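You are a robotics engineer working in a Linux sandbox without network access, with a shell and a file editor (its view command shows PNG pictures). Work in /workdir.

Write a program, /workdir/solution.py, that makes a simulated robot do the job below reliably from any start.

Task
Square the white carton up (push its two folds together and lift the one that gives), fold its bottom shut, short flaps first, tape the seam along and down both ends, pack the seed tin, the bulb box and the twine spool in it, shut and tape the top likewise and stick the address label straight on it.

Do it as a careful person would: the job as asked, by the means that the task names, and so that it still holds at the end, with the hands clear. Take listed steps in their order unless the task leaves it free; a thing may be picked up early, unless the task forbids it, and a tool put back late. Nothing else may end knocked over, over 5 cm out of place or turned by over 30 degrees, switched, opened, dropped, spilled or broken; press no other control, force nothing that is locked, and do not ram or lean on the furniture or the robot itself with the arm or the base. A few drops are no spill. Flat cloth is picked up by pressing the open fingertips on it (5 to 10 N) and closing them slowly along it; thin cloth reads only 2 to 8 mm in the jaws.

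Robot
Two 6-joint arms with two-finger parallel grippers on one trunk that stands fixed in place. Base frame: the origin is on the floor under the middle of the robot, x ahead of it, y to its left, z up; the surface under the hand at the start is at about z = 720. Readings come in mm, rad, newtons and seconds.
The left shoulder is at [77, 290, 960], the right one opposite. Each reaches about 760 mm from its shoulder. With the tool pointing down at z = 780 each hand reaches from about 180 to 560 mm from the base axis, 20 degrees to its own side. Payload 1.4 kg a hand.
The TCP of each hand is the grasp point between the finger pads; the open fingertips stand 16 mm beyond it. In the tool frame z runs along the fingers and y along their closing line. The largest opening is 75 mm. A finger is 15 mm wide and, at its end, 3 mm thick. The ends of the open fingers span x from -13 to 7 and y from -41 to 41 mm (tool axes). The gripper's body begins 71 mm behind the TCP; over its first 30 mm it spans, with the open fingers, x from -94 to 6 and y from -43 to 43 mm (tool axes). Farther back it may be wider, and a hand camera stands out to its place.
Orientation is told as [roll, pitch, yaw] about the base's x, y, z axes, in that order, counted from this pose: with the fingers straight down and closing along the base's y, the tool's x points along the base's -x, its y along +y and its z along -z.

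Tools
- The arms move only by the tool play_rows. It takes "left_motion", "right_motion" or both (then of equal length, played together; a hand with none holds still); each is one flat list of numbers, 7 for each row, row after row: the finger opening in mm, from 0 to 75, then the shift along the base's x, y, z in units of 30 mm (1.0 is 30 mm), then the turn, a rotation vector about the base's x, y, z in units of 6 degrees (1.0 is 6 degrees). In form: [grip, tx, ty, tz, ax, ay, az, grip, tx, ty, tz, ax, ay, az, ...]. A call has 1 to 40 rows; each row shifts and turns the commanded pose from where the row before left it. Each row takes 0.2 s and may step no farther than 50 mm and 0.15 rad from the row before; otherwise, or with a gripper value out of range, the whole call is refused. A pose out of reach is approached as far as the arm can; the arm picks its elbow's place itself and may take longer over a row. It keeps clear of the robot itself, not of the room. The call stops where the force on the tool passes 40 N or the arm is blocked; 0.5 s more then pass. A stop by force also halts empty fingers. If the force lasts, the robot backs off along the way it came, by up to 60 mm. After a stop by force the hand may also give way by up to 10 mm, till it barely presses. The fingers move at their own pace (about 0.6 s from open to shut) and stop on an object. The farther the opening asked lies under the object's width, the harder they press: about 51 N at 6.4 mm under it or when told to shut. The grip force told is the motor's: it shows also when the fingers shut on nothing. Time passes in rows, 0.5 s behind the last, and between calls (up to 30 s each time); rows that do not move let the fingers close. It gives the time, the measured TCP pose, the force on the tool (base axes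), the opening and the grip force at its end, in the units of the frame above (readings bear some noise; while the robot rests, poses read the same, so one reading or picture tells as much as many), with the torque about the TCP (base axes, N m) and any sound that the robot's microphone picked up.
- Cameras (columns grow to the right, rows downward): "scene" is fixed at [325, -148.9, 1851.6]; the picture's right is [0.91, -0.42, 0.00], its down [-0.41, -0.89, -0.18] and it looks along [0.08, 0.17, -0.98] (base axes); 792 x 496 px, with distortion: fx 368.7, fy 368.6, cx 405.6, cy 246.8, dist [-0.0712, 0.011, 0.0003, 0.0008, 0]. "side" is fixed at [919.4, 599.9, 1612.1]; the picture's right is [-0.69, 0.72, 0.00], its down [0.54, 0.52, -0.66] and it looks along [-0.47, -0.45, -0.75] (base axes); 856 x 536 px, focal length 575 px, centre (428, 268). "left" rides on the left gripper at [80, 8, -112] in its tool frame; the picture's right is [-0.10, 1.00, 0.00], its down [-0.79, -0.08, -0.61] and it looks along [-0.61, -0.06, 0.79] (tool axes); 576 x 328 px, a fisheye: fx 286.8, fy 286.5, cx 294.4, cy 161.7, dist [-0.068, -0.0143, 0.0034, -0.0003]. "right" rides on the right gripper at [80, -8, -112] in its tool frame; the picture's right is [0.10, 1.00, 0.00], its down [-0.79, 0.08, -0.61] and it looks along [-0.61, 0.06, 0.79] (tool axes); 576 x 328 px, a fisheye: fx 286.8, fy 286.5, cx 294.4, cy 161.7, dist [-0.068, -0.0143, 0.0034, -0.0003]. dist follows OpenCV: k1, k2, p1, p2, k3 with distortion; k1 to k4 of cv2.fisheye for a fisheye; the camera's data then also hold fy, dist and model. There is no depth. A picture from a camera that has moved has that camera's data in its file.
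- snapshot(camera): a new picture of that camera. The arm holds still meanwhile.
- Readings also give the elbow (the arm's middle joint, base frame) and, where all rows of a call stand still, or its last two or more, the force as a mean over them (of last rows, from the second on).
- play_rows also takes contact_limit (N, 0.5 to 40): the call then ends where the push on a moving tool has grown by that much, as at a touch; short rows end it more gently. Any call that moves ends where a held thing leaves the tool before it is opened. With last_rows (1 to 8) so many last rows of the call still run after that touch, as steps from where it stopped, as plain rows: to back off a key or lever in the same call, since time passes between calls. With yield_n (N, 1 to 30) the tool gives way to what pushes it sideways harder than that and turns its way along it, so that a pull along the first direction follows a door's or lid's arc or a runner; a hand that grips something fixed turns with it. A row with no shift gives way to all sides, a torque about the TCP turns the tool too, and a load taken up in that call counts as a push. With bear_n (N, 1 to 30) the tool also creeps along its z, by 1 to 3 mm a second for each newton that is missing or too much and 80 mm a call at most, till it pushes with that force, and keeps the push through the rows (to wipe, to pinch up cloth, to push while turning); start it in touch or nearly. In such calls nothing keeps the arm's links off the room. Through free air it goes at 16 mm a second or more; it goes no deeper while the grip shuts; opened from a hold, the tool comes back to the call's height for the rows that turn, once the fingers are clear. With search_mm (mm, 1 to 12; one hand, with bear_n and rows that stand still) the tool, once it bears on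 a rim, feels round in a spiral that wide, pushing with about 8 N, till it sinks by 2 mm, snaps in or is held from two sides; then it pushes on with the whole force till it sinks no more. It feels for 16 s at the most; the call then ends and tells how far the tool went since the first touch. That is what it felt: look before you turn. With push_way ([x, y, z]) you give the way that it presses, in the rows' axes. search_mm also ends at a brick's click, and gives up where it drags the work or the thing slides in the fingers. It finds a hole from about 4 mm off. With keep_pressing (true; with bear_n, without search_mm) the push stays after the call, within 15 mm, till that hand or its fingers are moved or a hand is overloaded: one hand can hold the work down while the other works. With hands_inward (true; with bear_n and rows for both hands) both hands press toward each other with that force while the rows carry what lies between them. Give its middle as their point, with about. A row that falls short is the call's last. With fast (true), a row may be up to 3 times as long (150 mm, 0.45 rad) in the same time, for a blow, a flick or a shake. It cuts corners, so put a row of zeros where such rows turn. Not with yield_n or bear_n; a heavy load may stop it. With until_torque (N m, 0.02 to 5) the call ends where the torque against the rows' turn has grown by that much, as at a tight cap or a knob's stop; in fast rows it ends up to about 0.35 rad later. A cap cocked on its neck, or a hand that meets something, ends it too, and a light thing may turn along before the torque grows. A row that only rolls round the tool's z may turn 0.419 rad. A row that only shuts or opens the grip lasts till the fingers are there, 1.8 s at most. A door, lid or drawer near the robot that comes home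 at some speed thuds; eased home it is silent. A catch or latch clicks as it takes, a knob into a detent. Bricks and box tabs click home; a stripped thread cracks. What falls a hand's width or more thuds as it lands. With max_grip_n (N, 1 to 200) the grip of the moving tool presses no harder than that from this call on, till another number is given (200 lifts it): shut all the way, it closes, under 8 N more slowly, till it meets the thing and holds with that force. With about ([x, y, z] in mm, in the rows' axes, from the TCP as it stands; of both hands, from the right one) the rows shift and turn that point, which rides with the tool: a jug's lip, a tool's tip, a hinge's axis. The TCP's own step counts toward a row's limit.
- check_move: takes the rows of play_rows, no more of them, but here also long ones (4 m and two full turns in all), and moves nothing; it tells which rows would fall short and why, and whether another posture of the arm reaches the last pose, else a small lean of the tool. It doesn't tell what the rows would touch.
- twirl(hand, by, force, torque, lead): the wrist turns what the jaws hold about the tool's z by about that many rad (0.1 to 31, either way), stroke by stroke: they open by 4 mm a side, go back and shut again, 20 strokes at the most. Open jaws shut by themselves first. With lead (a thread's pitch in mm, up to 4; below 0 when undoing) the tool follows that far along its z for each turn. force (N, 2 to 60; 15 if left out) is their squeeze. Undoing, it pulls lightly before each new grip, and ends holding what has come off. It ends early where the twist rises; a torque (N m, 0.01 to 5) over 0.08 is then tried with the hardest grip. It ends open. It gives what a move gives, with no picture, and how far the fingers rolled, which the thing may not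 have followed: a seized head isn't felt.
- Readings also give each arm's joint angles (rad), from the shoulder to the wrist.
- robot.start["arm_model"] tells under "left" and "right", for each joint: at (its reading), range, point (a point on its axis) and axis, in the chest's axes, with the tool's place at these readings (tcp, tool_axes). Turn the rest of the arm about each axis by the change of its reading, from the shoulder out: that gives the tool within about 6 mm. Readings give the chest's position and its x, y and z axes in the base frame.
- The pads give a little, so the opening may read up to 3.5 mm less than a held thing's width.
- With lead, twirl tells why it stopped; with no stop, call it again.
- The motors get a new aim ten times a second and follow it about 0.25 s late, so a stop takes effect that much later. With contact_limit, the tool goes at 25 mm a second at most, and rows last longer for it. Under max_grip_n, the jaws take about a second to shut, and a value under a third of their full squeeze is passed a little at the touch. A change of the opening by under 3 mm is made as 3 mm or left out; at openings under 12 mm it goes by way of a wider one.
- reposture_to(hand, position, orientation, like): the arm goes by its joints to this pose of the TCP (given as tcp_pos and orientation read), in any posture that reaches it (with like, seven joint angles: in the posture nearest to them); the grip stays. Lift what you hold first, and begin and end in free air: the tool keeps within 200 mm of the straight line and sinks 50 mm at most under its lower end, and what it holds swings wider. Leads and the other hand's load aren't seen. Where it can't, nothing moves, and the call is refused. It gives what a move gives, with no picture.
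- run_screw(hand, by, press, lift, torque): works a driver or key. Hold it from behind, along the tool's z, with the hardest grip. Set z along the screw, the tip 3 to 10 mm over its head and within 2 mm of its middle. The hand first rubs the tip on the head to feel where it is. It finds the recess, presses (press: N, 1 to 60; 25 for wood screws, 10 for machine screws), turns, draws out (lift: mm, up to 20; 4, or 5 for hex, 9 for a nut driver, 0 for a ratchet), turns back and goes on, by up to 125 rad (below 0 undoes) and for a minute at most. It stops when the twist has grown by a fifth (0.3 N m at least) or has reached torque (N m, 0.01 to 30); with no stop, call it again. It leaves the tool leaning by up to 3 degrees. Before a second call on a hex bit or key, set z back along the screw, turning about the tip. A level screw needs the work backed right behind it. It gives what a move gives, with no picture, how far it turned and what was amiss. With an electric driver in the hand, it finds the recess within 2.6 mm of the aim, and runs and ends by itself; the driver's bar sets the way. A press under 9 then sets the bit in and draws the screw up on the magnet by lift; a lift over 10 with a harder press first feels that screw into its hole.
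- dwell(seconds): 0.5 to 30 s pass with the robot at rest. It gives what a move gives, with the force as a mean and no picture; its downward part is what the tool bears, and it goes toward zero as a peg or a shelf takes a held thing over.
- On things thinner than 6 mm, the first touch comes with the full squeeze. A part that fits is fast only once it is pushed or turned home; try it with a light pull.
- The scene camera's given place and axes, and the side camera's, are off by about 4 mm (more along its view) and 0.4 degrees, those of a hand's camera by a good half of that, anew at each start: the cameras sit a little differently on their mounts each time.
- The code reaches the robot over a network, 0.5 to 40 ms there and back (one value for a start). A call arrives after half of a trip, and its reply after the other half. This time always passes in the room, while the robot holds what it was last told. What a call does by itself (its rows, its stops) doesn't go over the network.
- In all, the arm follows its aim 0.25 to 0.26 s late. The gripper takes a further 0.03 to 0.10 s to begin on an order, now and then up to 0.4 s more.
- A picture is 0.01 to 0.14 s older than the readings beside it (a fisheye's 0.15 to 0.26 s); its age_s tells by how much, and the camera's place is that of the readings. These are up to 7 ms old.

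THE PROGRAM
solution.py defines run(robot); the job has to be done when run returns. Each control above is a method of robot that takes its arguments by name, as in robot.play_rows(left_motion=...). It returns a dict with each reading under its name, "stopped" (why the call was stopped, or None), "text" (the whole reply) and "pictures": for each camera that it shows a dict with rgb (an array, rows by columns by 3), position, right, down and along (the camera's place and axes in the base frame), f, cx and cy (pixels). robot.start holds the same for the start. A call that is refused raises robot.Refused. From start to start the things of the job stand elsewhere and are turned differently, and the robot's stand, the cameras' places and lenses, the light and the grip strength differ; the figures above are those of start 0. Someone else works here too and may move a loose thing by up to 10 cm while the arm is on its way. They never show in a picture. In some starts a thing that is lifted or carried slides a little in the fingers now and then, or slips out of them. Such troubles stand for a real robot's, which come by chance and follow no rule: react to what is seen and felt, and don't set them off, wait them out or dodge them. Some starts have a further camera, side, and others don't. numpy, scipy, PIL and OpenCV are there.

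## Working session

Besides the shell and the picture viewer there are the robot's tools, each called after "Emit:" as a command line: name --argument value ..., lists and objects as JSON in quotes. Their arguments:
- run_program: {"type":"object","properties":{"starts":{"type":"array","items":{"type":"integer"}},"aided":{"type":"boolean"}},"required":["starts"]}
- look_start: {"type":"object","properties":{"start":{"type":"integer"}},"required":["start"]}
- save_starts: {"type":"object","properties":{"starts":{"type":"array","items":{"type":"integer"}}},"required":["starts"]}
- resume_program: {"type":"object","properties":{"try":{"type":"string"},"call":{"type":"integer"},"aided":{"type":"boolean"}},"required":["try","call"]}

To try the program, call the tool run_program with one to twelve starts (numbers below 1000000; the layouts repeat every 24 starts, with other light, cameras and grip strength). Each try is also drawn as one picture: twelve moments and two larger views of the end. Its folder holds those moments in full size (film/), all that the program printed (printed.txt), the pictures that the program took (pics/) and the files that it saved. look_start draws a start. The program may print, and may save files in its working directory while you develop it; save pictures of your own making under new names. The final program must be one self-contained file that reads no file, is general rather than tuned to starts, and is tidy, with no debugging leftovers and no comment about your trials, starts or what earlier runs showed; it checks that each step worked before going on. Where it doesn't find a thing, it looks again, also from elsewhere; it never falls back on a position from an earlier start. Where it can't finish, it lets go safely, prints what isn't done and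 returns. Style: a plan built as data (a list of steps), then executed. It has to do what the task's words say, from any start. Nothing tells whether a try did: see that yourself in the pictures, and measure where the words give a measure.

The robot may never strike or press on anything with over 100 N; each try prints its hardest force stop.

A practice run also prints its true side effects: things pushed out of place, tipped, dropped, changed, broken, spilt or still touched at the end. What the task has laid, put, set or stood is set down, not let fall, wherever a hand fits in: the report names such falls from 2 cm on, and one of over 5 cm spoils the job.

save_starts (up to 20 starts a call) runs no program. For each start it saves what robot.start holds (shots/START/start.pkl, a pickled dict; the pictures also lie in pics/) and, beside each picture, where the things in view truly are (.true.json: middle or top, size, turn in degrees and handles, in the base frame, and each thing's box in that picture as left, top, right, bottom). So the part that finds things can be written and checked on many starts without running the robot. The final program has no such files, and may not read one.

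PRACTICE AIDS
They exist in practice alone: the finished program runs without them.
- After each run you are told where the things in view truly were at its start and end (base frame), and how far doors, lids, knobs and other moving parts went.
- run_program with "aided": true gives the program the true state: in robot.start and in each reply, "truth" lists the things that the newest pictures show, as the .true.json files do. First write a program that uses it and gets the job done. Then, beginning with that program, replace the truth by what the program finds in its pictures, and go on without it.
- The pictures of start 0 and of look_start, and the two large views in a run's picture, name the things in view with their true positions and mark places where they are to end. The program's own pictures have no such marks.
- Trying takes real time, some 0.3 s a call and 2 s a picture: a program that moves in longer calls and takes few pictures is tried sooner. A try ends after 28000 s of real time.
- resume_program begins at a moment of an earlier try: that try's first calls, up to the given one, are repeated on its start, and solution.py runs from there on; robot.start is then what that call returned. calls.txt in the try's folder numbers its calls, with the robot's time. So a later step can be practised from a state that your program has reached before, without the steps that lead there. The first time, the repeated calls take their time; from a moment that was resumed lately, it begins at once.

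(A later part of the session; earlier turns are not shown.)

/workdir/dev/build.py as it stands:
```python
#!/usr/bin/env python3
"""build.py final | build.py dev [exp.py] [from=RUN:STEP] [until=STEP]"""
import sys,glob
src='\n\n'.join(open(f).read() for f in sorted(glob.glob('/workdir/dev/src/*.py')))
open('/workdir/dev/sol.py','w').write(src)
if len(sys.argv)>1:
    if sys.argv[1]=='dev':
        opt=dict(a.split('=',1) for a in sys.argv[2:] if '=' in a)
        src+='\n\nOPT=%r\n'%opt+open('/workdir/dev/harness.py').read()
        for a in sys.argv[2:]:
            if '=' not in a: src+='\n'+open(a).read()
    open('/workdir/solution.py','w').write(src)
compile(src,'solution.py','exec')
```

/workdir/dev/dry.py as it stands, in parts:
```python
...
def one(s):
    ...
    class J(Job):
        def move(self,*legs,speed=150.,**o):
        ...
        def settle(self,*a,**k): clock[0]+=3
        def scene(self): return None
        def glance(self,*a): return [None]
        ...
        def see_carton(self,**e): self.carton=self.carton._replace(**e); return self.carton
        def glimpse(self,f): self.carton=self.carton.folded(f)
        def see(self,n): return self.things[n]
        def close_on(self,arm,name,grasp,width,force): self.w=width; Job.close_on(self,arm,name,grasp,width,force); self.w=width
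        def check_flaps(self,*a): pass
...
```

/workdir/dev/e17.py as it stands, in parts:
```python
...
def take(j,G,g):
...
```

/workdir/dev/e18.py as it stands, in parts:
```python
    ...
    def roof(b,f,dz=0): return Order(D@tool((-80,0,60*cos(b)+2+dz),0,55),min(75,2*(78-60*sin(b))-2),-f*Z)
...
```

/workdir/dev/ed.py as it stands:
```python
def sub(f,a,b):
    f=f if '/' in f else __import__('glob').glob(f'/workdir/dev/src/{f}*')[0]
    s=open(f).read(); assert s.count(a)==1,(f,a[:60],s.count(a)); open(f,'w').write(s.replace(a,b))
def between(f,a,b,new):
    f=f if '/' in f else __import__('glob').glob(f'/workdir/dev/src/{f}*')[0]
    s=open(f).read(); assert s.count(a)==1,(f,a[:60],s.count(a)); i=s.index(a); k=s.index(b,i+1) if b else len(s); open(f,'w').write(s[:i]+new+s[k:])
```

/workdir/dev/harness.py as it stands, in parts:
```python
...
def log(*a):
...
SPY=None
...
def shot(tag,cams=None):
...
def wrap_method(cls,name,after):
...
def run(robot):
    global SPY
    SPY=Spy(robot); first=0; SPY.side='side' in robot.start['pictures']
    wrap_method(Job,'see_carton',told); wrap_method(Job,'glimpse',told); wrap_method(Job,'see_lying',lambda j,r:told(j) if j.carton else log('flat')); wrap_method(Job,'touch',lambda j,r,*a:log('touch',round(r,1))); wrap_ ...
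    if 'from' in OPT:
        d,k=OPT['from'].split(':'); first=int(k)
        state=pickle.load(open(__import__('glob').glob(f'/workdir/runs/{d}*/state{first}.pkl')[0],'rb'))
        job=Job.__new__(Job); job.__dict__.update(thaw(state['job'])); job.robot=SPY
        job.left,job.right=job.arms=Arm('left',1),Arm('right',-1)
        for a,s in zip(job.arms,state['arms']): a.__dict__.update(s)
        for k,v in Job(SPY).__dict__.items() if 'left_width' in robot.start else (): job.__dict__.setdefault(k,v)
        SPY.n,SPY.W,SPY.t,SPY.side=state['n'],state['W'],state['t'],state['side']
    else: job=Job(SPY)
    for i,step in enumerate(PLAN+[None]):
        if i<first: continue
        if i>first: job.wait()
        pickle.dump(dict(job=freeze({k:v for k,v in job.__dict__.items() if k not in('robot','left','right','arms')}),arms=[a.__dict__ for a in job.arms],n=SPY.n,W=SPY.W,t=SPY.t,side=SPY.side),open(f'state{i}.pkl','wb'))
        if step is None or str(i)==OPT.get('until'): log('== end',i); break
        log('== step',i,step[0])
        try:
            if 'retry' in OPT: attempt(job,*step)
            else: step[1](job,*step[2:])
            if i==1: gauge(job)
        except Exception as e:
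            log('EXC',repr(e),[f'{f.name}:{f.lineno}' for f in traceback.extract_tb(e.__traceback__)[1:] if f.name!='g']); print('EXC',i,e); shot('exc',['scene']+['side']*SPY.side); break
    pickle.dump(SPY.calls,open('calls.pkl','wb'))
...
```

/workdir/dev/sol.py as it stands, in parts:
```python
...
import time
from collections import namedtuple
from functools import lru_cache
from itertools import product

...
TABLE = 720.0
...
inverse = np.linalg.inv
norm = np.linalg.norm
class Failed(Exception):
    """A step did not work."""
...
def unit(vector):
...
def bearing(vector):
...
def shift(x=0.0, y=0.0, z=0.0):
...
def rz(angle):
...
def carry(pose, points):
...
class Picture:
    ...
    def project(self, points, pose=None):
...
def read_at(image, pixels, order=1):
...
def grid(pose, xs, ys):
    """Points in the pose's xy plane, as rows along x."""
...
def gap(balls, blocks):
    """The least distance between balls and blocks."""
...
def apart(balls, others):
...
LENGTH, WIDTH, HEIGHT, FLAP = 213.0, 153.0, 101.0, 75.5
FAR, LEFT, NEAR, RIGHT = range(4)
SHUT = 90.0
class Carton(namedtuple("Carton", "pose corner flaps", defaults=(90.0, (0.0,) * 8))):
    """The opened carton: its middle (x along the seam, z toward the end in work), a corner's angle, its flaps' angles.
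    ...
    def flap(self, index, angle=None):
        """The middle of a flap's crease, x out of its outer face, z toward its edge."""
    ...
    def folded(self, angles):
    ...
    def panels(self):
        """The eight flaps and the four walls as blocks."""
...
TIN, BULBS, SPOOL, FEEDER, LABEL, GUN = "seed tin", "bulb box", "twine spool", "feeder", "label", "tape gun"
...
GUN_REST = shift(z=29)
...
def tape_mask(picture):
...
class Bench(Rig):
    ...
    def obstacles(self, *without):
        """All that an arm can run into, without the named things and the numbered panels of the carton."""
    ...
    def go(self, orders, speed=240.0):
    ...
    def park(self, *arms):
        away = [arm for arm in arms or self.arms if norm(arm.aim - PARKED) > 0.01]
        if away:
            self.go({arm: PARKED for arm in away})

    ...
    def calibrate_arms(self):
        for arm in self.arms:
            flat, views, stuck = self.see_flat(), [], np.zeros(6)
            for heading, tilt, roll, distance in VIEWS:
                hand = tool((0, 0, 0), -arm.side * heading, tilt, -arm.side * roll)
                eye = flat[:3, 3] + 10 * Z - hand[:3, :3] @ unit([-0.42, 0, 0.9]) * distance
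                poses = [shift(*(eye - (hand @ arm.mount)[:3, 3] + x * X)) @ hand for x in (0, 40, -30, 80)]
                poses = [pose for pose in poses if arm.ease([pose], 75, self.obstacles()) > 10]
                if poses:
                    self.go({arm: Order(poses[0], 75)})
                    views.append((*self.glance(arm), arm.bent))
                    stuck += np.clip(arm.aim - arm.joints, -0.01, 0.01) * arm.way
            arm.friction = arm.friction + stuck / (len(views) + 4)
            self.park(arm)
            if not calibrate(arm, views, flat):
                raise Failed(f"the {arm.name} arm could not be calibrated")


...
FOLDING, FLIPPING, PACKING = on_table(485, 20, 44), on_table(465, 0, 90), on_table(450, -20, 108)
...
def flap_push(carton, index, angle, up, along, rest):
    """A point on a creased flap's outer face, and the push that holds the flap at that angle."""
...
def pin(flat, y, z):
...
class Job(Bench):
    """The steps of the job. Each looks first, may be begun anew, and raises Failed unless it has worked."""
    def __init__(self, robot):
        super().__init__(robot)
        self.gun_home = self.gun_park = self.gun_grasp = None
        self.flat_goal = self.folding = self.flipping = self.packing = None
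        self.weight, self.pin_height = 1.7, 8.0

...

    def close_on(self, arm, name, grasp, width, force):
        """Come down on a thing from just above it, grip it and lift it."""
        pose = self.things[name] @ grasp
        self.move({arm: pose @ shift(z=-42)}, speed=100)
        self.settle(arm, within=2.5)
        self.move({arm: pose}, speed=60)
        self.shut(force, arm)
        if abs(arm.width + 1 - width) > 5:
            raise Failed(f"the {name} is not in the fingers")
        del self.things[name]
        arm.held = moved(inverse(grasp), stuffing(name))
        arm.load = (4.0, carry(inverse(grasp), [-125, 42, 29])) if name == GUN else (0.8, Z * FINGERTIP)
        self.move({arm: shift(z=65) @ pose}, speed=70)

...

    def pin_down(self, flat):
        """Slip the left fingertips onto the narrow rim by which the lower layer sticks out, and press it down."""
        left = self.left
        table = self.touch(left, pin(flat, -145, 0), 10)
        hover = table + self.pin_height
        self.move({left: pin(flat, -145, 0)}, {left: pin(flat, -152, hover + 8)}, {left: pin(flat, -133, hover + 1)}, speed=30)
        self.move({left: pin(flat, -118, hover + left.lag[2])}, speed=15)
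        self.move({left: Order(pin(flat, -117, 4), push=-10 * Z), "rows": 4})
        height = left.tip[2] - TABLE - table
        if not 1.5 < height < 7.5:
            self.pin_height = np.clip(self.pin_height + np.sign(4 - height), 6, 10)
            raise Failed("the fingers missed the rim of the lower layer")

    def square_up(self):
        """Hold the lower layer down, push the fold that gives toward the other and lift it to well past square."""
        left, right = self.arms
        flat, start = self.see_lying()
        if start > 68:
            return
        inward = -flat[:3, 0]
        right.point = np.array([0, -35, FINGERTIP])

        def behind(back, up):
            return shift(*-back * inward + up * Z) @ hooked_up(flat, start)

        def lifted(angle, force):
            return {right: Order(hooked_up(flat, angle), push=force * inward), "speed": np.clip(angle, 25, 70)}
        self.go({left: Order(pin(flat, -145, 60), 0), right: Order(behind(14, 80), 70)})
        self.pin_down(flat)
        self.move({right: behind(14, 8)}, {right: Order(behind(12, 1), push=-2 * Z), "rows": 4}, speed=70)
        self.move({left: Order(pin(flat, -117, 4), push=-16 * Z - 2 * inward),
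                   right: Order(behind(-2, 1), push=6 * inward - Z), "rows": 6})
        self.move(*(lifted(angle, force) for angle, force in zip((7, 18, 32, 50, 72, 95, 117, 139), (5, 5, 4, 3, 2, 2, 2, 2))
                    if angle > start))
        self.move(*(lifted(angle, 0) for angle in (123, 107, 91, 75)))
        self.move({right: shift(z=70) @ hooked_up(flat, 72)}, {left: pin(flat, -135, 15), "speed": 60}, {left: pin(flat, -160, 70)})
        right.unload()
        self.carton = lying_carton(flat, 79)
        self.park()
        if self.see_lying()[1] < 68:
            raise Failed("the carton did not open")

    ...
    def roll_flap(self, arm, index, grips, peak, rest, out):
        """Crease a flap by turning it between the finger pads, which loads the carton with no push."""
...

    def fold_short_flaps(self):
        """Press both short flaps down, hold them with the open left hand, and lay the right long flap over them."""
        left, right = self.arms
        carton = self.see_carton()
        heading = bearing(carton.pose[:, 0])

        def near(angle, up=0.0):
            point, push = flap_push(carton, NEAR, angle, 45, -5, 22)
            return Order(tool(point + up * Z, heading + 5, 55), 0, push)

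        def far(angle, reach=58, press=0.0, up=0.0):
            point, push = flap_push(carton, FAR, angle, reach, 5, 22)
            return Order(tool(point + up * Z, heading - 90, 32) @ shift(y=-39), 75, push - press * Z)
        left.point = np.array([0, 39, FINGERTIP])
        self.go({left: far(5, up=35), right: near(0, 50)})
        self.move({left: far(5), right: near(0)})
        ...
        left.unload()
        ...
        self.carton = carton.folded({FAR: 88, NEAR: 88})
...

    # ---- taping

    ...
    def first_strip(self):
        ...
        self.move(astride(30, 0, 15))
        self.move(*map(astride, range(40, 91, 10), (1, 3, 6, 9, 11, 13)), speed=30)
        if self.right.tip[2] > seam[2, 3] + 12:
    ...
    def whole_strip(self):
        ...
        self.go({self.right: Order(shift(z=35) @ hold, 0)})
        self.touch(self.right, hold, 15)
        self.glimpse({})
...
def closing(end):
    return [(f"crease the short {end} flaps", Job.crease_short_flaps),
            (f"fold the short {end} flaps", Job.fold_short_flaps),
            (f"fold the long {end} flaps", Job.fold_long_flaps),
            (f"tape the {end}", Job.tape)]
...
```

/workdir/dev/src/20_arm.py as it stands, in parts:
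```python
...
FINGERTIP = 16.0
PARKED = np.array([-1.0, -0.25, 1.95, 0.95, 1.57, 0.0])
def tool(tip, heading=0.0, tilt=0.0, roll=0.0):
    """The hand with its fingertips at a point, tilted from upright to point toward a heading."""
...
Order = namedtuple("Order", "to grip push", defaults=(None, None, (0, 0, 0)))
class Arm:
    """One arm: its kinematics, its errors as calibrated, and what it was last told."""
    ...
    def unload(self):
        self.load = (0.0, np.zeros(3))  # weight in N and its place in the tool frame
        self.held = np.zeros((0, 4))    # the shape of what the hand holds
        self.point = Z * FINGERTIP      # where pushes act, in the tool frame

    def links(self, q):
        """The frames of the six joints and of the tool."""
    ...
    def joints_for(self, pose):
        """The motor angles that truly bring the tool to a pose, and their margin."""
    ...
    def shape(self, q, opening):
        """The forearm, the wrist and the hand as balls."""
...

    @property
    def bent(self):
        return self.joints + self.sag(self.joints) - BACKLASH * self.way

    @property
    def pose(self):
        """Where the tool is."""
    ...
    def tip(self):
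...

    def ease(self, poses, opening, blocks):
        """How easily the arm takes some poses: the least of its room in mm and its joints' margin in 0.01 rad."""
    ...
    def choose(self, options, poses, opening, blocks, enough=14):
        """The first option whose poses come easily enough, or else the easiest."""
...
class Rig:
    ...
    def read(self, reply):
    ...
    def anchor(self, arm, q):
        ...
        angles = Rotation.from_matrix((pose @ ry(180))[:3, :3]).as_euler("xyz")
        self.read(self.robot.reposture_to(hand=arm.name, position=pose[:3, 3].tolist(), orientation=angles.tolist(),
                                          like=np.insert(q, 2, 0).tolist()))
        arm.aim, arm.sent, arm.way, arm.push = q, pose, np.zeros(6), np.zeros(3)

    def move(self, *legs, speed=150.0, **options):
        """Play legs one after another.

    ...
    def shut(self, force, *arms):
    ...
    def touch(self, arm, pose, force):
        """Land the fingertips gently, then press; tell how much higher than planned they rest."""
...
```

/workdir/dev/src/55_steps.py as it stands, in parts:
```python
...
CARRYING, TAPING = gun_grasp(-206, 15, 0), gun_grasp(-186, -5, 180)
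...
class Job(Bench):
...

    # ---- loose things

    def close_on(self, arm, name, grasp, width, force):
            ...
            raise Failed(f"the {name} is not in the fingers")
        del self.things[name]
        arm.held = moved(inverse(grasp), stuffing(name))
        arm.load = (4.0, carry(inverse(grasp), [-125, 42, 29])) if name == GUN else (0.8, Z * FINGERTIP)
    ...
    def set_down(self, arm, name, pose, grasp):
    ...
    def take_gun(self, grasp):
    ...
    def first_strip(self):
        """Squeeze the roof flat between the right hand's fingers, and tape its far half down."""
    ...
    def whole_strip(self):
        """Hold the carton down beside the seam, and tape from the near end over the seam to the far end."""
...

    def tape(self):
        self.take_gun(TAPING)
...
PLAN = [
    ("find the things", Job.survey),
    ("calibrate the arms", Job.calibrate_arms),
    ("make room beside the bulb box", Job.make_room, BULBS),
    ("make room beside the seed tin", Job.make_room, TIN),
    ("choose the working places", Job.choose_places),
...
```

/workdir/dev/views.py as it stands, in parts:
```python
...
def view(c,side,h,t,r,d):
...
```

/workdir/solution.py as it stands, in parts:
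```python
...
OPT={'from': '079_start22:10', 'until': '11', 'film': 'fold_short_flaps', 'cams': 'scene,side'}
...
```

View /workdir/v/a.png

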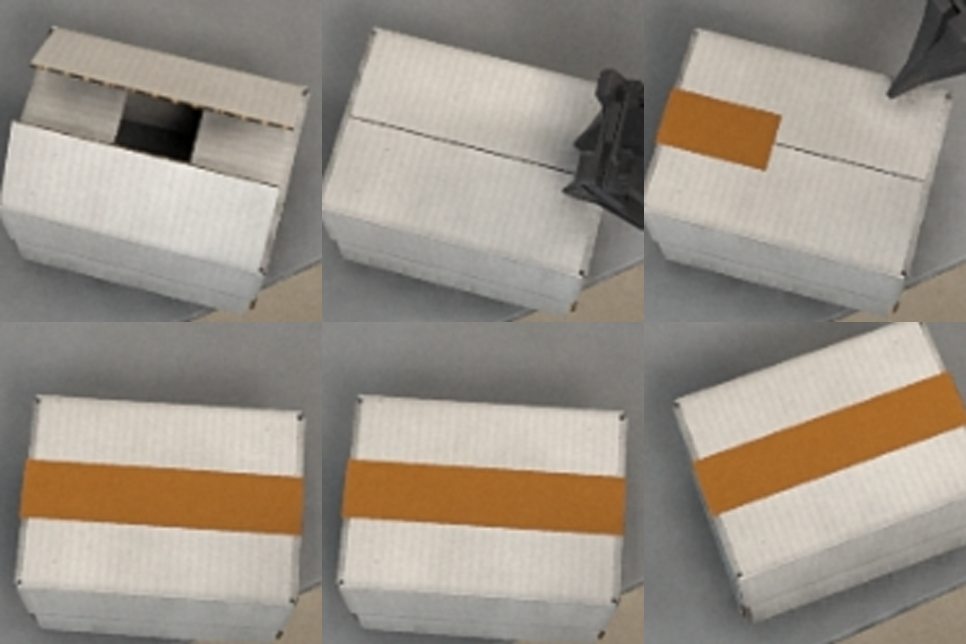

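```bash
cd /workdir/dev; python3 - <<'EOF'
from ed import *
# pick
between('55','    def close_on(','        self.shut(force, arm)','''    def close_on(self, arm, name, grasp, width, force):
        """Come down on a thing from just above it, grip it and lift it."""
        pose = self.things[name] @ grasp
        self.move({arm: pose @ shift(z=-58), "speed": 100}, {arm: pose @ shift(z=-30)}, speed=50)
        self.settle(arm, within=2)
        self.move({arm: pose}, speed=30)
        if arm.lag @ pose[:3, 2] > 9:
            raise Failed(f"a finger came down on the {name}")
''')
between('55','    def pin_down(','    def square_up','''    def pin_down(self, flat):
        """Slip the left fingertips onto the narrow rim by which the lower layer sticks out, and press it down."""
        left = self.left
        table = self.touch(left, pin(flat, -140, 0), 10)
        self.move({left: pin(flat, -140, 0)})
        hover = table + 7
        for _ in range(5):
            self.move({left: pin(flat, -160, hover + 6)}, {left: pin(flat, -154, hover)}, {left: pin(flat, -131, hover)}, speed=30)
            self.settle(left)
            self.move({left: pin(flat, -118, hover)}, speed=12)
            self.move({left: Order(pin(flat, -117, table + 3), push=-10 * Z), "rows": 4})
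            height = left.tip[2] - TABLE - table
            if 1.2 < height < 6:
                return
            hover += np.sign(4 - height)
            self.move({left: pin(flat, -121, hover + 8)}, speed=30)
        raise Failed("the fingers missed the rim of the lower layer")

''')
sub('55','self.weight, self.pin_height = 1.7, 8.0','self.weight = 1.7')
sub('55','push=-16 * Z - 2 * inward','push=-18 * Z - 2 * inward')
sub('55','(1, 3, 6, 9, 11, 13)','(1, 3, 6, 9, 12, 15)')
sub('55','self.touch(self.right, hold, 15)','self.touch(self.right, hold, 19)')
between('55','    def fold_short_flaps(','    # ---- taping','''    def press_flaps(self, fingers, angles, rest):
        """Press two facing flaps down together, so that their pushes on the carton cancel and they spring back less.

        For each arm, fingers has its flap, the spot on it, the hand's heading and roll, and its least tilt.
        """
        carton, flaps = self.see_carton(), [finger[0] for finger in fingers]
        start = min(carton.flaps[index] for index in flaps)
        if start > rest - 8:
            return

        def hands(angle, up=0.0, share=1.0):
            orders = {}
            for arm, (index, spot, turn, roll, least) in zip(self.arms, fingers):
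                point, push = flap_push(carton, index, angle, *spot, carton.flaps[index])
                hand = tool(point + up * Z, bearing(carton.pose[:, 0]) + turn, np.clip(105 - angle, least, 53), roll)
                orders[arm] = Order(hand, 0, share * push)
            return orders
        self.go(hands(start - 16, 50))
        self.move(hands(start - 16), *({**hands(angle), "speed": 40} for angle in angles if angle > start - 8))
        self.move(*(hands(angle, share=0) for angle in (rest + 25, rest + 5, rest - 15)), hands(rest - 15, 50, 0))
        self.carton = carton.folded(dict.fromkeys(flaps, rest))
        self.park()
        if min(np.take(self.see_carton().flaps, flaps)) < rest - 12:
            raise Failed("the flaps spring up too far")

    def press_short_flaps(self):
        self.press_flaps([(FAR, (52, 0), 180, 90, 22), (NEAR, (52, 0), 0, 0, 22)], (22, 35, 50, 65, 80, 94, 108), 55)

    def tuck_short_flaps(self):
        """Hold both short flaps down with the open left hand, and lay the right long flap over them."""
        left, right = self.arms
        carton = self.see_carton()
        heading, (far_rest, _, near_rest) = bearing(carton.pose[:, 0]), carton.flaps[:3]

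        def near(angle, up=0.0):
            point, push = flap_push(carton, NEAR, angle, 45, -5, near_rest)
            return Order(tool(point + up * Z, heading + 5, 55), 0, 0.8 * push)

        def far(angle, reach=56, up=0.0):
            point, push = flap_push(carton, FAR, angle, reach, 5, far_rest)
            return Order(tool(point + up * Z, heading - 90, 32) @ shift(y=-39), 75, 0.8 * push)
        left.point = np.array([0, 39, FINGERTIP])
        self.go({left: far(far_rest - 10, up=35), right: near(near_rest - 10, 35)})
        self.move({right: near(near_rest - 10)}, {right: near(75)}, {right: near(97)}, speed=50)
        self.move({left: far(far_rest - 8)}, {left: far(68, 61)}, {left: far(79, 66)}, speed=40)
        self.settle(left, within=3)
        self.move({left: far(93, 67)}, speed=25)
        left.unload()
        self.move({right: near(70).to}, {right: shift(*-110 * carton.pose[:3, 0]) @ near(70, 30).to})
        self.glimpse({FAR: 86, NEAR: 86})
        self.carton = carton.folded({FAR: 88, NEAR: 88})
        self.roll_flap(right, RIGHT, [(-70, 90, lean, 40) for lean in (70, 62, 54, 46)], 62, 32, 70)
        self.move({left: left.goal @ shift(z=-60)}, {left: shift(z=50) @ left.goal @ shift(z=-60)})
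        self.park()
        flaps = self.see_carton().flaps
        if min(flaps[FAR], flaps[NEAR]) < 65 or flaps[RIGHT] < 18:
            raise Failed("the short flaps did not stay down")

    def fold_long_flaps(self):
        """Crease the left long flap, then press both flat from either side, so that they stay as a low roof."""
        if self.see_carton().flaps[LEFT] < 22:
            self.roll_flap(self.right, LEFT, [(72, -90, lean, 48) for lean in (70, 62, 54, 46)], 70, 36, 90)
            self.park()
        if self.see_carton().flaps[LEFT] < 22:
            raise Failed("the left long flap took no crease")
        self.press_flaps([(LEFT, (55, -20), -90, 0, 50), (RIGHT, (55, 5), 0, 0, 53)], (30, 42, 55, 68, 80, 95), 46)

''')
sub('55','''            (f"fold the short {end} flaps", Job.fold_short_flaps),
''','''            (f"fold the short {end} flaps", Job.press_short_flaps),
            (f"tuck the short {end} flaps in", Job.tuck_short_flaps),
''')
EOF
python3 build.py; cat dry.py; cat drysum.py
```

```text
"""dry.py starts... [steps=a:b]: ideal robot, looks return the expected state; prints thin margins and clearances"""
import sys; sys.path.insert(0,'/workdir/dev')
import sol as S, numpy as np, time, traceback
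from sol import *
from lay import layout
import pickle, collections
opt=dict(a.split('=') for a in sys.argv[1:] if '=' in a); lo,hi=map(int,opt.get('steps','0:99').split(':'))
def one(s):
    L=layout(s); d=pickle.load(open(f'/workdir/shots/{s}/start.pkl','rb')); notes=collections.OrderedDict(); clock=[0]
    if L['gun'][0,3]>1500: L['gun']=on_table(600,300,5)
    class Rb: start=d
    class J(Job):
        def move(self,*legs,speed=150.,**o):
            moving=[a for a in self.arms if any(a in l for l in legs)]; clock[0]+=.5
            f=sys._getframe(1)
            while f.f_code.co_name in('travel','go','shut','park'): f=f.f_back
            for l in legs:
                q0={a:a.aim for a in self.arms}; clock[0]+=.2*len(self.rows(moving,l,l.get('speed',speed)))
                for a in self.arms: a.joints=a.aim; a.width=a.grip or self.w
                if not lo<=self.k<hi: continue
                def note(what,v): k=(self.k,f.f_code.co_name,f.f_lineno,what); notes[k]=min(notes.get(k,99),v)
                for u in (.33,.67,1):
                    sh={a:a.shape(q0[a]+(a.aim-q0[a])*u,a.grip) for a in self.arms}
                    if (g:=apart(*sh.values()))<8: note('apart',round(g))
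                    for a in moving:
                        for n,b in [('board',self.board),('body',FIXED[1:])]+[(n,solids(n,p)) for n,p in self.things.items()]:
                            if (g:=gap(sh[a],b))<6 and not(n==f.f_locals.get('name')): note(a.name[0]+':'+n,round(g))
                        if (g:=gap(sh[a][:50],FIXED[:1]))<8: note(a.name[0]+':table',round(g))
                for a in moving:
                    if (m:=a.joints_for(a.goal)[1])<.03: note(a.name[0]+':m'+str(np.argmin(np.r_[np.minimum(a.aim-JOINT_LOW,JOINT_HIGH-a.aim),m+1e-3])+1),round(float(m),2))
        def wait(self,*a): clock[0]+=.5
        def settle(self,*a,**k): clock[0]+=3
        def scene(self): return None
        def glance(self,*a): return [None]
        def see_lying(self): return self.flat,self.carton.corner if self.carton else 0
        def see_flat(self): return self.flat
        def see_carton(self,**e): self.carton=self.carton._replace(**e); return self.carton
        def glimpse(self,f): self.carton=self.carton.folded(f)
        def see(self,n): return self.things[n]
        def close_on(self,arm,name,grasp,width,force): self.w=width; Job.close_on(self,arm,name,grasp,width,force); self.w=width
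        def check_flaps(self,*a): pass
        def slide(self,a,b,*r):
            Job.slide(self,a,b,*r)
            if not self.carton:
                rim=np.c_[FLAT_POINTS,np.zeros(len(FLAT_POINTS))]; g=min(gap(moved(between(a,b,u),rim),self.around()) for u in np.linspace(.1,1,10))
                self.flat=b; notes[(self.k,'slide',len(notes),'gap')]=round(g)
        def shift_thing(self,arm,name,k): Job.shift_thing(self,arm,name,k); notes[(self.k,'shifted',0,name)]=self.things[name][:2,3].round().tolist()
    exec(open('/workdir/dev/dry_extra.py').read(),globals(),dict(J=J))
    j=J(Rb); j.flat=L['flat']; j.w=3; S.find_thing=lambda p,n:j.things[n]
    for a in j.arms: a.aim=a.joints=PARKED; a.sent=a.links(PARKED)[6]
    j.things={TIN:L['tin'],BULBS:L['bulb'],SPOOL:L['spool'],GUN:L['gun']@shift(141,-50),LABEL:L['label']@rz(90),FEEDER:L['label']@rz(90)@shift(26)}
    j.board=find_board(Picture(d['pictures']['scene']),j.flat); t=time.time()
    for j.k,(what,step,*args) in list(enumerate(PLAN))[2:hi]:
        try: step(j,*args)
        except Failed as e: notes[(j.k,'FAILED',traceback.extract_tb(e.__traceback__)[1].lineno,what)]=str(e); break
    print('start',s,f'{clock[0]:.0f}s cpu {time.time()-t:.0f}s goal y',j.flipping is not None and [round(p[1,3]) for p in (j.flat_goal,j.folding,j.flipping,j.packing)],'|',*[f'{k[0]}.{k[1]}:{k[2]} {k[3]} {v};' for k,v in notes.items() if k[0]>=lo or k[1]=='FAILED'],flush=True)
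if __name__=='__main__':
    from multiprocessing import Pool
    ss=[int(a) for a in sys.argv[1:] if '=' not in a] or range(24)
    Pool(2).map(one,ss,1)
import re
for l in sorted(open('/workdir/v/dry.txt'),key=lambda l:int(l.split()[1])):
    h,t=l.split('|'); it=[x.strip() for x in t.split(';') if x.strip()]; d={}
    for x in it:
        if re.match(r'(7.square_up:\d+ apart \d|8.grip.* r:m7 -2|(11|20).fold_long.* apart \d|17.lower.* l:m7|22.stick.* r:label|.* gap \d\d|.*m\d 0.0[23])',x): continue
        x=re.sub(r':\d+ ',' ',x); k,v=x.rsplit(' ',1)
        try: d[k]=min(d.get(k,99),float(v))
        except ValueError: d[k]=v
    print(h.split()[1],h[h.index(' y')+2:],'|','; '.join(f'{k} {v}'.replace('.0,',',').removesuffix('.0') for k,v in d.items()))
```

```bash
cd /workdir/dev; sed -i 's/(11|20).fold_long/(12|22).press_flaps/; s/17.lower/18.lower/; s/22.stick/24.stick/' drysum.py; OMP_NUM_THREADS=1 python3 dry.py 0 9 10 13 > ../v/dry.txt; python3 drysum.py; python3 build.py dev film=tuck_short_flaps,lower_into,run_out,stick_label watch=seed_tin,bulb_box,twine_spool,address_label
```

```text
0  [30, 20, 0, -20]  | 3.shifted seed tin [400, -320.0]; 10.press_flaps l:m7 -0.11; 10.FAILED fold the short bottom flaps the left hand cannot reach [569. 101. 955.]
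9  [30, 20, 0, -20]  | 2.shifted bulb box [480, -500.0]; 10.press_flaps l:m7 -0.11; 10.FAILED fold the short bottom flaps the left hand cannot reach [569. 101. 955.]
10  [80, 122, 125, -6]  | 2.shifted bulb box [480, -480.0]; 7.square_up r:feeder -11; 7.square_up r:m7 -0.11; 10.press_flaps l:m7 -0.11; 10.FAILED fold the short bottom flaps the left hand cannot reach [529. 221. 955.]
13  [30, 20, 0, -20]  | 10.press_flaps l:m7 -0.11; 10.FAILED fold the short bottom flaps the left hand cannot reach [569. 101. 955.]
```

```bash
cd /workdir/dev; cat > t4.py <<'EOF'
from pic import *
L,R=Arm('left',1),Arm('right',-1); res=[]
for turn,roll,most,least in product((180,195,205,215,225),(-90,-60,-30,0,30,60,90),(53,46,40),(22,)):
    m=99;ap=99;cl=99;cone=[]
    for dx,dy,dh in((0,0,3),(15,-10,-3),(-15,10,8),(15,10,8)):
        c=Carton(shift(dx,dy,126)@FOLDING@rz(dh)); h=bearing(c.pose[:,0])
        for a,up in((4,40),(4,0),(22,0),(50,0),(80,0),(108,0)):
            t=np.clip(105-a,least,most)
            pl=tool(flap_push(c,FAR,a,52,0,22)[0]+up*Z,h+turn,t,roll); pr=tool(flap_push(c,NEAR,a,52,0,22)[0]+up*Z,h,t)
            (ql,ml),(qr,mr)=L.joints_for(pl),R.joints_for(pr); m=min(m,ml,mr); ap=min(ap,apart(L.shape(ql,0),R.shape(qr,0))); cl=min(cl,gap(L.shape(ql,0),c.panels()[1:4:2]))
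            if dx==0 and a>20: cone.append(round(np.degrees(np.arccos(-c.flap(FAR,a)[:3,0]@pl[:3,2]))))
    if m>.04: res.append((max(cone[:3]),turn,roll,most,round(m,2),round(ap),round(cl),cone))
for r in sorted(res)[:14]: print(*r)
EOF
python3 t4.py
```

```text
(no output)
```

```bash
cd /workdir/dev; sed -i 's/(180,195,205,215,225)/(180,195,205,215,225,240)/; s/(53,46,40)/(53,46,40,33,26)/; s/if m>.04/if m>-.0/' t4.py; python3 t4.py; python3 - <<'EOF'
from pic import *
L,R=Arm('left',1),Arm('right',-1)
c=Carton(shift(0,0,126)@FOLDING@rz(3)); h=47
for a,up in((4,40),(22,0),(50,0),(108,0)):
  t=np.clip(105-a,22,46)
  print(a,[(np.degrees(q).round(),round(m,2)) for q,m in (L.joints_for(tool(flap_push(c,FAR,a,52,0,22)[0]+up*Z,h+205,t,60)),R.joints_for(tool(flap_push(c,NEAR,a,52,0,22)[0]+up*Z,h,t)))])
EOF
```

```text
53 240 -60 53 0.06 -18 -10 [53, 44, 22, 35]
53 240 -30 53 0.26 -17 -11 [53, 44, 22, 35]
54 240 -60 40 0.02 -18 -5 [54, 37, 22, 35]
54 240 -60 46 0.03 -18 -13 [54, 40, 22, 35]
54 240 -30 46 0.16 -17 -3 [54, 40, 22, 35]
4 [(array([ 10.,  63.,  19., 104.,  44., -41.]), np.float64(-1.67)), (array([ 31.,   1., 108.,  25.,  78., -11.]), np.float64(1.11))]
22 [(array([ 12.,  67.,  19.,  99.,  44., -39.]), np.float64(-1.21)), (array([ 31.,   6., 112.,  15.,  79., -11.]), np.float64(1.09))]
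50 [(array([ 14.,  68.,  19.,  97.,  44., -36.]), np.float64(-0.92)), (array([ 32.,  11., 110.,  12.,  80., -10.]), np.float64(1.14))]
108 [(array([ 22.,  69.,  19.,  90.,  68., -26.]), np.float64(-0.62)), (array([ 35.,  35.,  77.,  45.,  86., -11.]), np.float64(0.75))]
```

```bash
cd /workdir/dev; cat > t4.py <<'EOF'
from pic import *
L,R=Arm('left',1),Arm('right',-1); res=[]
for turn,roll,least,rl,rr,rt in product((232,240,250),(-45,-30,-15),(28,36,44),(22,28),(0,),(0,20)):
    m=99;ap=99;cl=99;cone=[];cr=[]
    for dx,dy,dh in((0,0,3),(15,-10,-3),(15,10,8)):
        c=Carton(shift(dx,dy,126)@FOLDING@rz(dh)); h=bearing(c.pose[:,0])
        for a,up in((4,40),(22,0),(50,0),(70,0),(90,0),(108,0)):
            pl=tool(flap_push(c,FAR,a,50,0,22)[0]+up*Z,h+turn,np.clip(105-a,least,53),roll); pr=tool(flap_push(c,NEAR,a,50,0,22)[0]+up*Z,h+rt,np.clip(105-a,rl,53),rr)
            (ql,ml),(qr,mr)=L.joints_for(pl),R.joints_for(pr); m=min(m,ml,mr); ap=min(ap,apart(L.shape(ql,0),R.shape(qr,0))); cl=min(cl,gap(L.shape(ql,0),c.panels()[1:4:2]),gap(R.shape(qr,0),c.panels()[1:4:2]))
            if dx==0 and a>20: cone.append(round(np.degrees(np.arccos(-c.flap(FAR,a)[:3,0]@pl[:3,2])))); cr.append(round(np.degrees(np.arccos(-c.flap(NEAR,a)[:3,0]@pr[:3,2]))))
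    if m>.02: res.append((-min(ap,cl,100*m),turn,roll,least,rl,rt,round(m,2),round(ap),round(cl),cone,cr))
for r in sorted(res)[:10]: print(*r[1:])
EOF
python3 t4.py
```

```text
240 -15 28 28 0 0.27 2 -7 [53, 44, 30, 28, 40] [15, 13, 15, 28, 46]
240 -15 28 28 20 0.27 3 -7 [53, 44, 30, 28, 40] [23, 19, 17, 28, 45]
250 -15 28 28 0 0.41 1 -7 [61, 50, 33, 28, 38] [15, 13, 15, 28, 46]
250 -15 28 28 20 0.41 -2 -7 [61, 50, 33, 28, 38] [23, 19, 17, 28, 45]
240 -15 28 22 20 0.27 -8 -7 [53, 44, 30, 28, 40] [23, 19, 17, 22, 39]
250 -45 28 28 0 0.57 -7 -9 [61, 50, 33, 28, 38] [15, 13, 15, 28, 46]
250 -45 28 28 20 0.57 0 -9 [61, 50, 33, 28, 38] [23, 19, 17, 28, 45]
250 -15 36 22 0 0.61 -3 -9 [61, 50, 34, 36, 45] [15, 13, 15, 22, 40]
250 -15 36 22 20 0.52 -4 -9 [61, 50, 34, 36, 45] [23, 19, 17, 22, 39]
250 -15 36 28 0 0.61 8 -9 [61, 50, 34, 36, 45] [15, 13, 15, 28, 46]
```

```bash
cd /workdir/dev; sed -i 's/(232,240,250),(-45,-30,-15),(28,36,44),(22,28),(0,),(0,20)/(240,250,260),(-15,0,15),(20,25,30),(32,36),(0,),(0,12)/' t4.py; python3 t4.py | head -6
```

```text
250 15 30 32 0 0.28 26 5 [61, 50, 33, 30, 40] [15, 13, 15, 32, 50]
250 15 30 32 12 0.28 27 5 [61, 50, 33, 30, 40] [18, 16, 16, 32, 50]
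250 15 30 36 0 0.28 34 5 [61, 50, 33, 30, 40] [15, 13, 16, 36, 54]
250 15 30 36 12 0.28 35 5 [61, 50, 33, 30, 40] [18, 16, 17, 36, 54]
260 15 25 32 0 0.14 25 2 [69, 57, 37, 25, 33] [15, 13, 15, 32, 50]
260 15 25 32 12 0.14 20 2 [69, 57, 37, 25, 33] [18, 16, 16, 32, 50]
```

```bash
cd /workdir/dev; python3 - <<'EOF'
from ed import *
sub('55','[(FAR, (52, 0), 180, 90, 22), (NEAR, (52, 0), 0, 0, 22)]','[(FAR, (50, 0), 250, 15, 30), (NEAR, (50, 0), 0, 0, 28)]')
sub('00','from collections import namedtuple\n','from collections import namedtuple\nfrom contextlib import suppress\n')
# holds
sub('20','''        self.held = np.zeros((0, 4))    # the shape of what the hand holds
''','''        self.held = np.zeros((0, 4))    # the shape of what the hand holds
        self.taken = None               # its name, the place it came from, and the grasp
''')
sub('55','''        del self.things[name]
        arm.held''','''        arm.taken = name, self.things.pop(name), grasp
        arm.held''')
sub('20','''        self.read(self.robot.reposture_to(hand=arm.name, position=pose[:3, 3].tolist(), orientation=angles.tolist(),
                                          like=np.insert(q, 2, 0).tolist()))
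''','''        try:
            self.read(self.robot.reposture_to(hand=arm.name, position=pose[:3, 3].tolist(), orientation=angles.tolist(),
                                              like=np.insert(q, 2, 0).tolist()))
        except self.robot.Refused:
            q, pose = arm.joints, arm.links(arm.joints)[6]
''')
sub('20','''    @property
    def tip(self):''','''    @property
    def parked(self):
        return norm(self.aim - PARKED) < 0.01

    @property
    def tip(self):''')
sub('20','''    def ease(self''','''    def view(self, target, heading, tilt, roll, distance):
        """The pose from which the hand's camera sees a point just ahead of the fingers."""
        hand = tool((0, 0, 0), heading, tilt, roll)
        eye = target - hand[:3, :3] @ unit([-0.42, 0, 0.9]) * distance
        return shift(*(eye - (hand @ self.mount)[:3, 3])) @ hand

    def ease(self''')
sub('50','if norm(arm.aim - PARKED) > 0.01]','if not arm.parked]')
between('50','                hand = tool((0, 0, 0), -arm','                if poses:','''                poses = [arm.view(flat[:3, 3] + (x, 0, 10), -arm.side * heading, tilt, -arm.side * roll, distance)
                         for x in (0, 40, -30, 80)]
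                poses = [pose for pose in poses if arm.ease([pose], 75, self.obstacles()) > 10]
''')
between('55','    def tape(self):','    def glimpse','''    def taped(self, picture, points):
        """The share of some points that a picture shows under tape."""
        return read_at(tape_mask(picture), picture.project(points), 0).mean()

    def seam_taped(self, start):
        return self.taped(self.scene(), grid(self.carton.seam, np.arange(start, 100, 3), (-8, 0, 8))) > 0.95

    def ends_taped(self):
        """Look at both end walls with the hand cameras."""
        walls = dict(zip(self.arms, map(self.carton.wall, (FAR, NEAR))))
        views = {arm: [arm.view(carry(wall, [0, 0, 25]), bearing(-wall[:, 0]) + arm.side * aside, tilt, 0, distance)
                       for aside in (30, 45, 58, 70) for tilt in (25, 35, 15) for distance in (260, 310)]
                 for arm, wall in walls.items()}
        self.go({arm: Order(arm.choose(views[arm], lambda view: [view], 75, self.obstacles(), 20), 75) for arm in self.arms})
        shares = [self.taped(picture, carry(wall, [(2, y, HEIGHT / 2 - down) for y in (-6, 0, 6) for down in range(8, 36, 2)]))
                  for picture, wall in zip(self.glance(*self.arms), walls.values())]
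        self.park()
        return min(shares) > 0.9

    def tape(self):
        self.take_gun(TAPING)
        self.gun_grasp = TAPING
        self.left.point = inverse(self.gun_grasp)[:3, 3]
        if self.see_carton().flaps[LEFT] != SHUT:
            self.first_strip()
        self.whole_strip()
        self.left.point = Z * FINGERTIP
        self.set_down(self.left, GUN, self.gun_park, GUN_REST @ self.gun_grasp)
        self.park()
        self.see_carton()
        if not (self.seam_taped(-98) and self.ends_taped()):
            print("the tape has gaps")

''')
sub('55','''    # ---- loose things
''','''    def recover(self):
        """Back out of any touch, put back what is still held, and draw the arms in."""
        for arm in self.arms:
            if arm.taken is None or arm.width < 10:
                arm.unload()
            if not arm.parked:
                here = arm.pose
                with suppress(Failed):
                    self.move({arm: Order(here, None if arm.taken or arm.width < 0.5 else min(75, arm.width + 20)), "rows": 3})
                    self.move({arm: shift(z=70) @ here if arm.taken else shift(z=15) @ here @ shift(z=-55)}, speed=60)
        for arm in self.arms:
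            if arm.taken:
                self.set_down(arm, *arm.taken)
        self.park()

    # ---- loose things
''')
open('/workdir/dev/src/55_steps.py','a').write('''

def attempt(job, what, step, *arguments, tries=4):
    """Do a step; after a failure, let go and begin it anew."""
    for left in reversed(range(tries)):
        try:
            return step(job, *arguments)
        except (Failed, job.robot.Refused) as trouble:
            print(f"Trying to {what}: {trouble}.")
            with suppress(Failed, job.robot.Refused):
                job.recover()
            if not left:
                raise Failed(trouble) from None


def run(robot):
    job = Job(robot)
    for index, step in enumerate(PLAN):
        try:
            attempt(job, *step)
        except Failed:
            print("Not done:", "; ".join(what for what, *_ in PLAN[index:]))
            return
    print("The carton is packed, taped and labelled.")
''')
sub('/workdir/dev/harness.py',"wrap_method(Job,'move',moved_note)","wrap_method(Job,'move',moved_note); wrap_method(Job,'taped',lambda j,r,*a:log('taped',round(r,2)))\n    rec=Job.recover\n    def recover(j):\n        e=sys.exc_info()[1]; log('TROUBLE',str(e)[:90],[f'{f.name}:{f.lineno}' for f in traceback.extract_tb(e.__traceback__)[1:] if f.name!='g']); shot('trouble',['scene']+['side']*SPY.side)\n        try: rec(j)\n        except Exception as e2: log('RECOVER FAILED',e2); raise\n    Job.recover=recover")
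sub('/workdir/dev/harness.py',"attempt(job,*step)","attempt(job,*step,tries=int(OPT['retry']))")
EOF
cat dry_extra.py; cat >> dry_extra.py <<'EOF'
J.taped=lambda s,*a:1
J.glance=lambda s,*a:[None]*len(a)
EOF
python3 build.py; OMP_NUM_THREADS=1 python3 dry.py 0 9 10 13 > ../v/dry.txt; python3 drysum.py; python3 build.py dev retry=2 film=tuck_short_flaps,lower_into,run_out,stick_label watch=seed_tin,bulb_box,twine_spool,address_label; cd ..; for s in $(seq 0 23); do ls shots/$s/pics | grep -q side.png && echo -n "$s "; done
```

```text
0  [30, 20, 0, -20]  | 3.shifted seed tin [400, -320.0]
9  [30, 20, 0, -20]  | 2.shifted bulb box [480, -500.0]
10  [80, 122, 125, -6]  | 2.shifted bulb box [480, -480.0]; 7.square_up r:feeder -11; 7.square_up r:m7 -0.11; 14.slide r:m7 -0.02; 15.turn_over r:feeder -4; 24.stick_label r:body 3
13  [30, 20, 0, -20]  | 
0 1 2 3 4 5 6 7 8 9 10 11 12 13 14 15 16 17 18 19 20 21 22 23 
```

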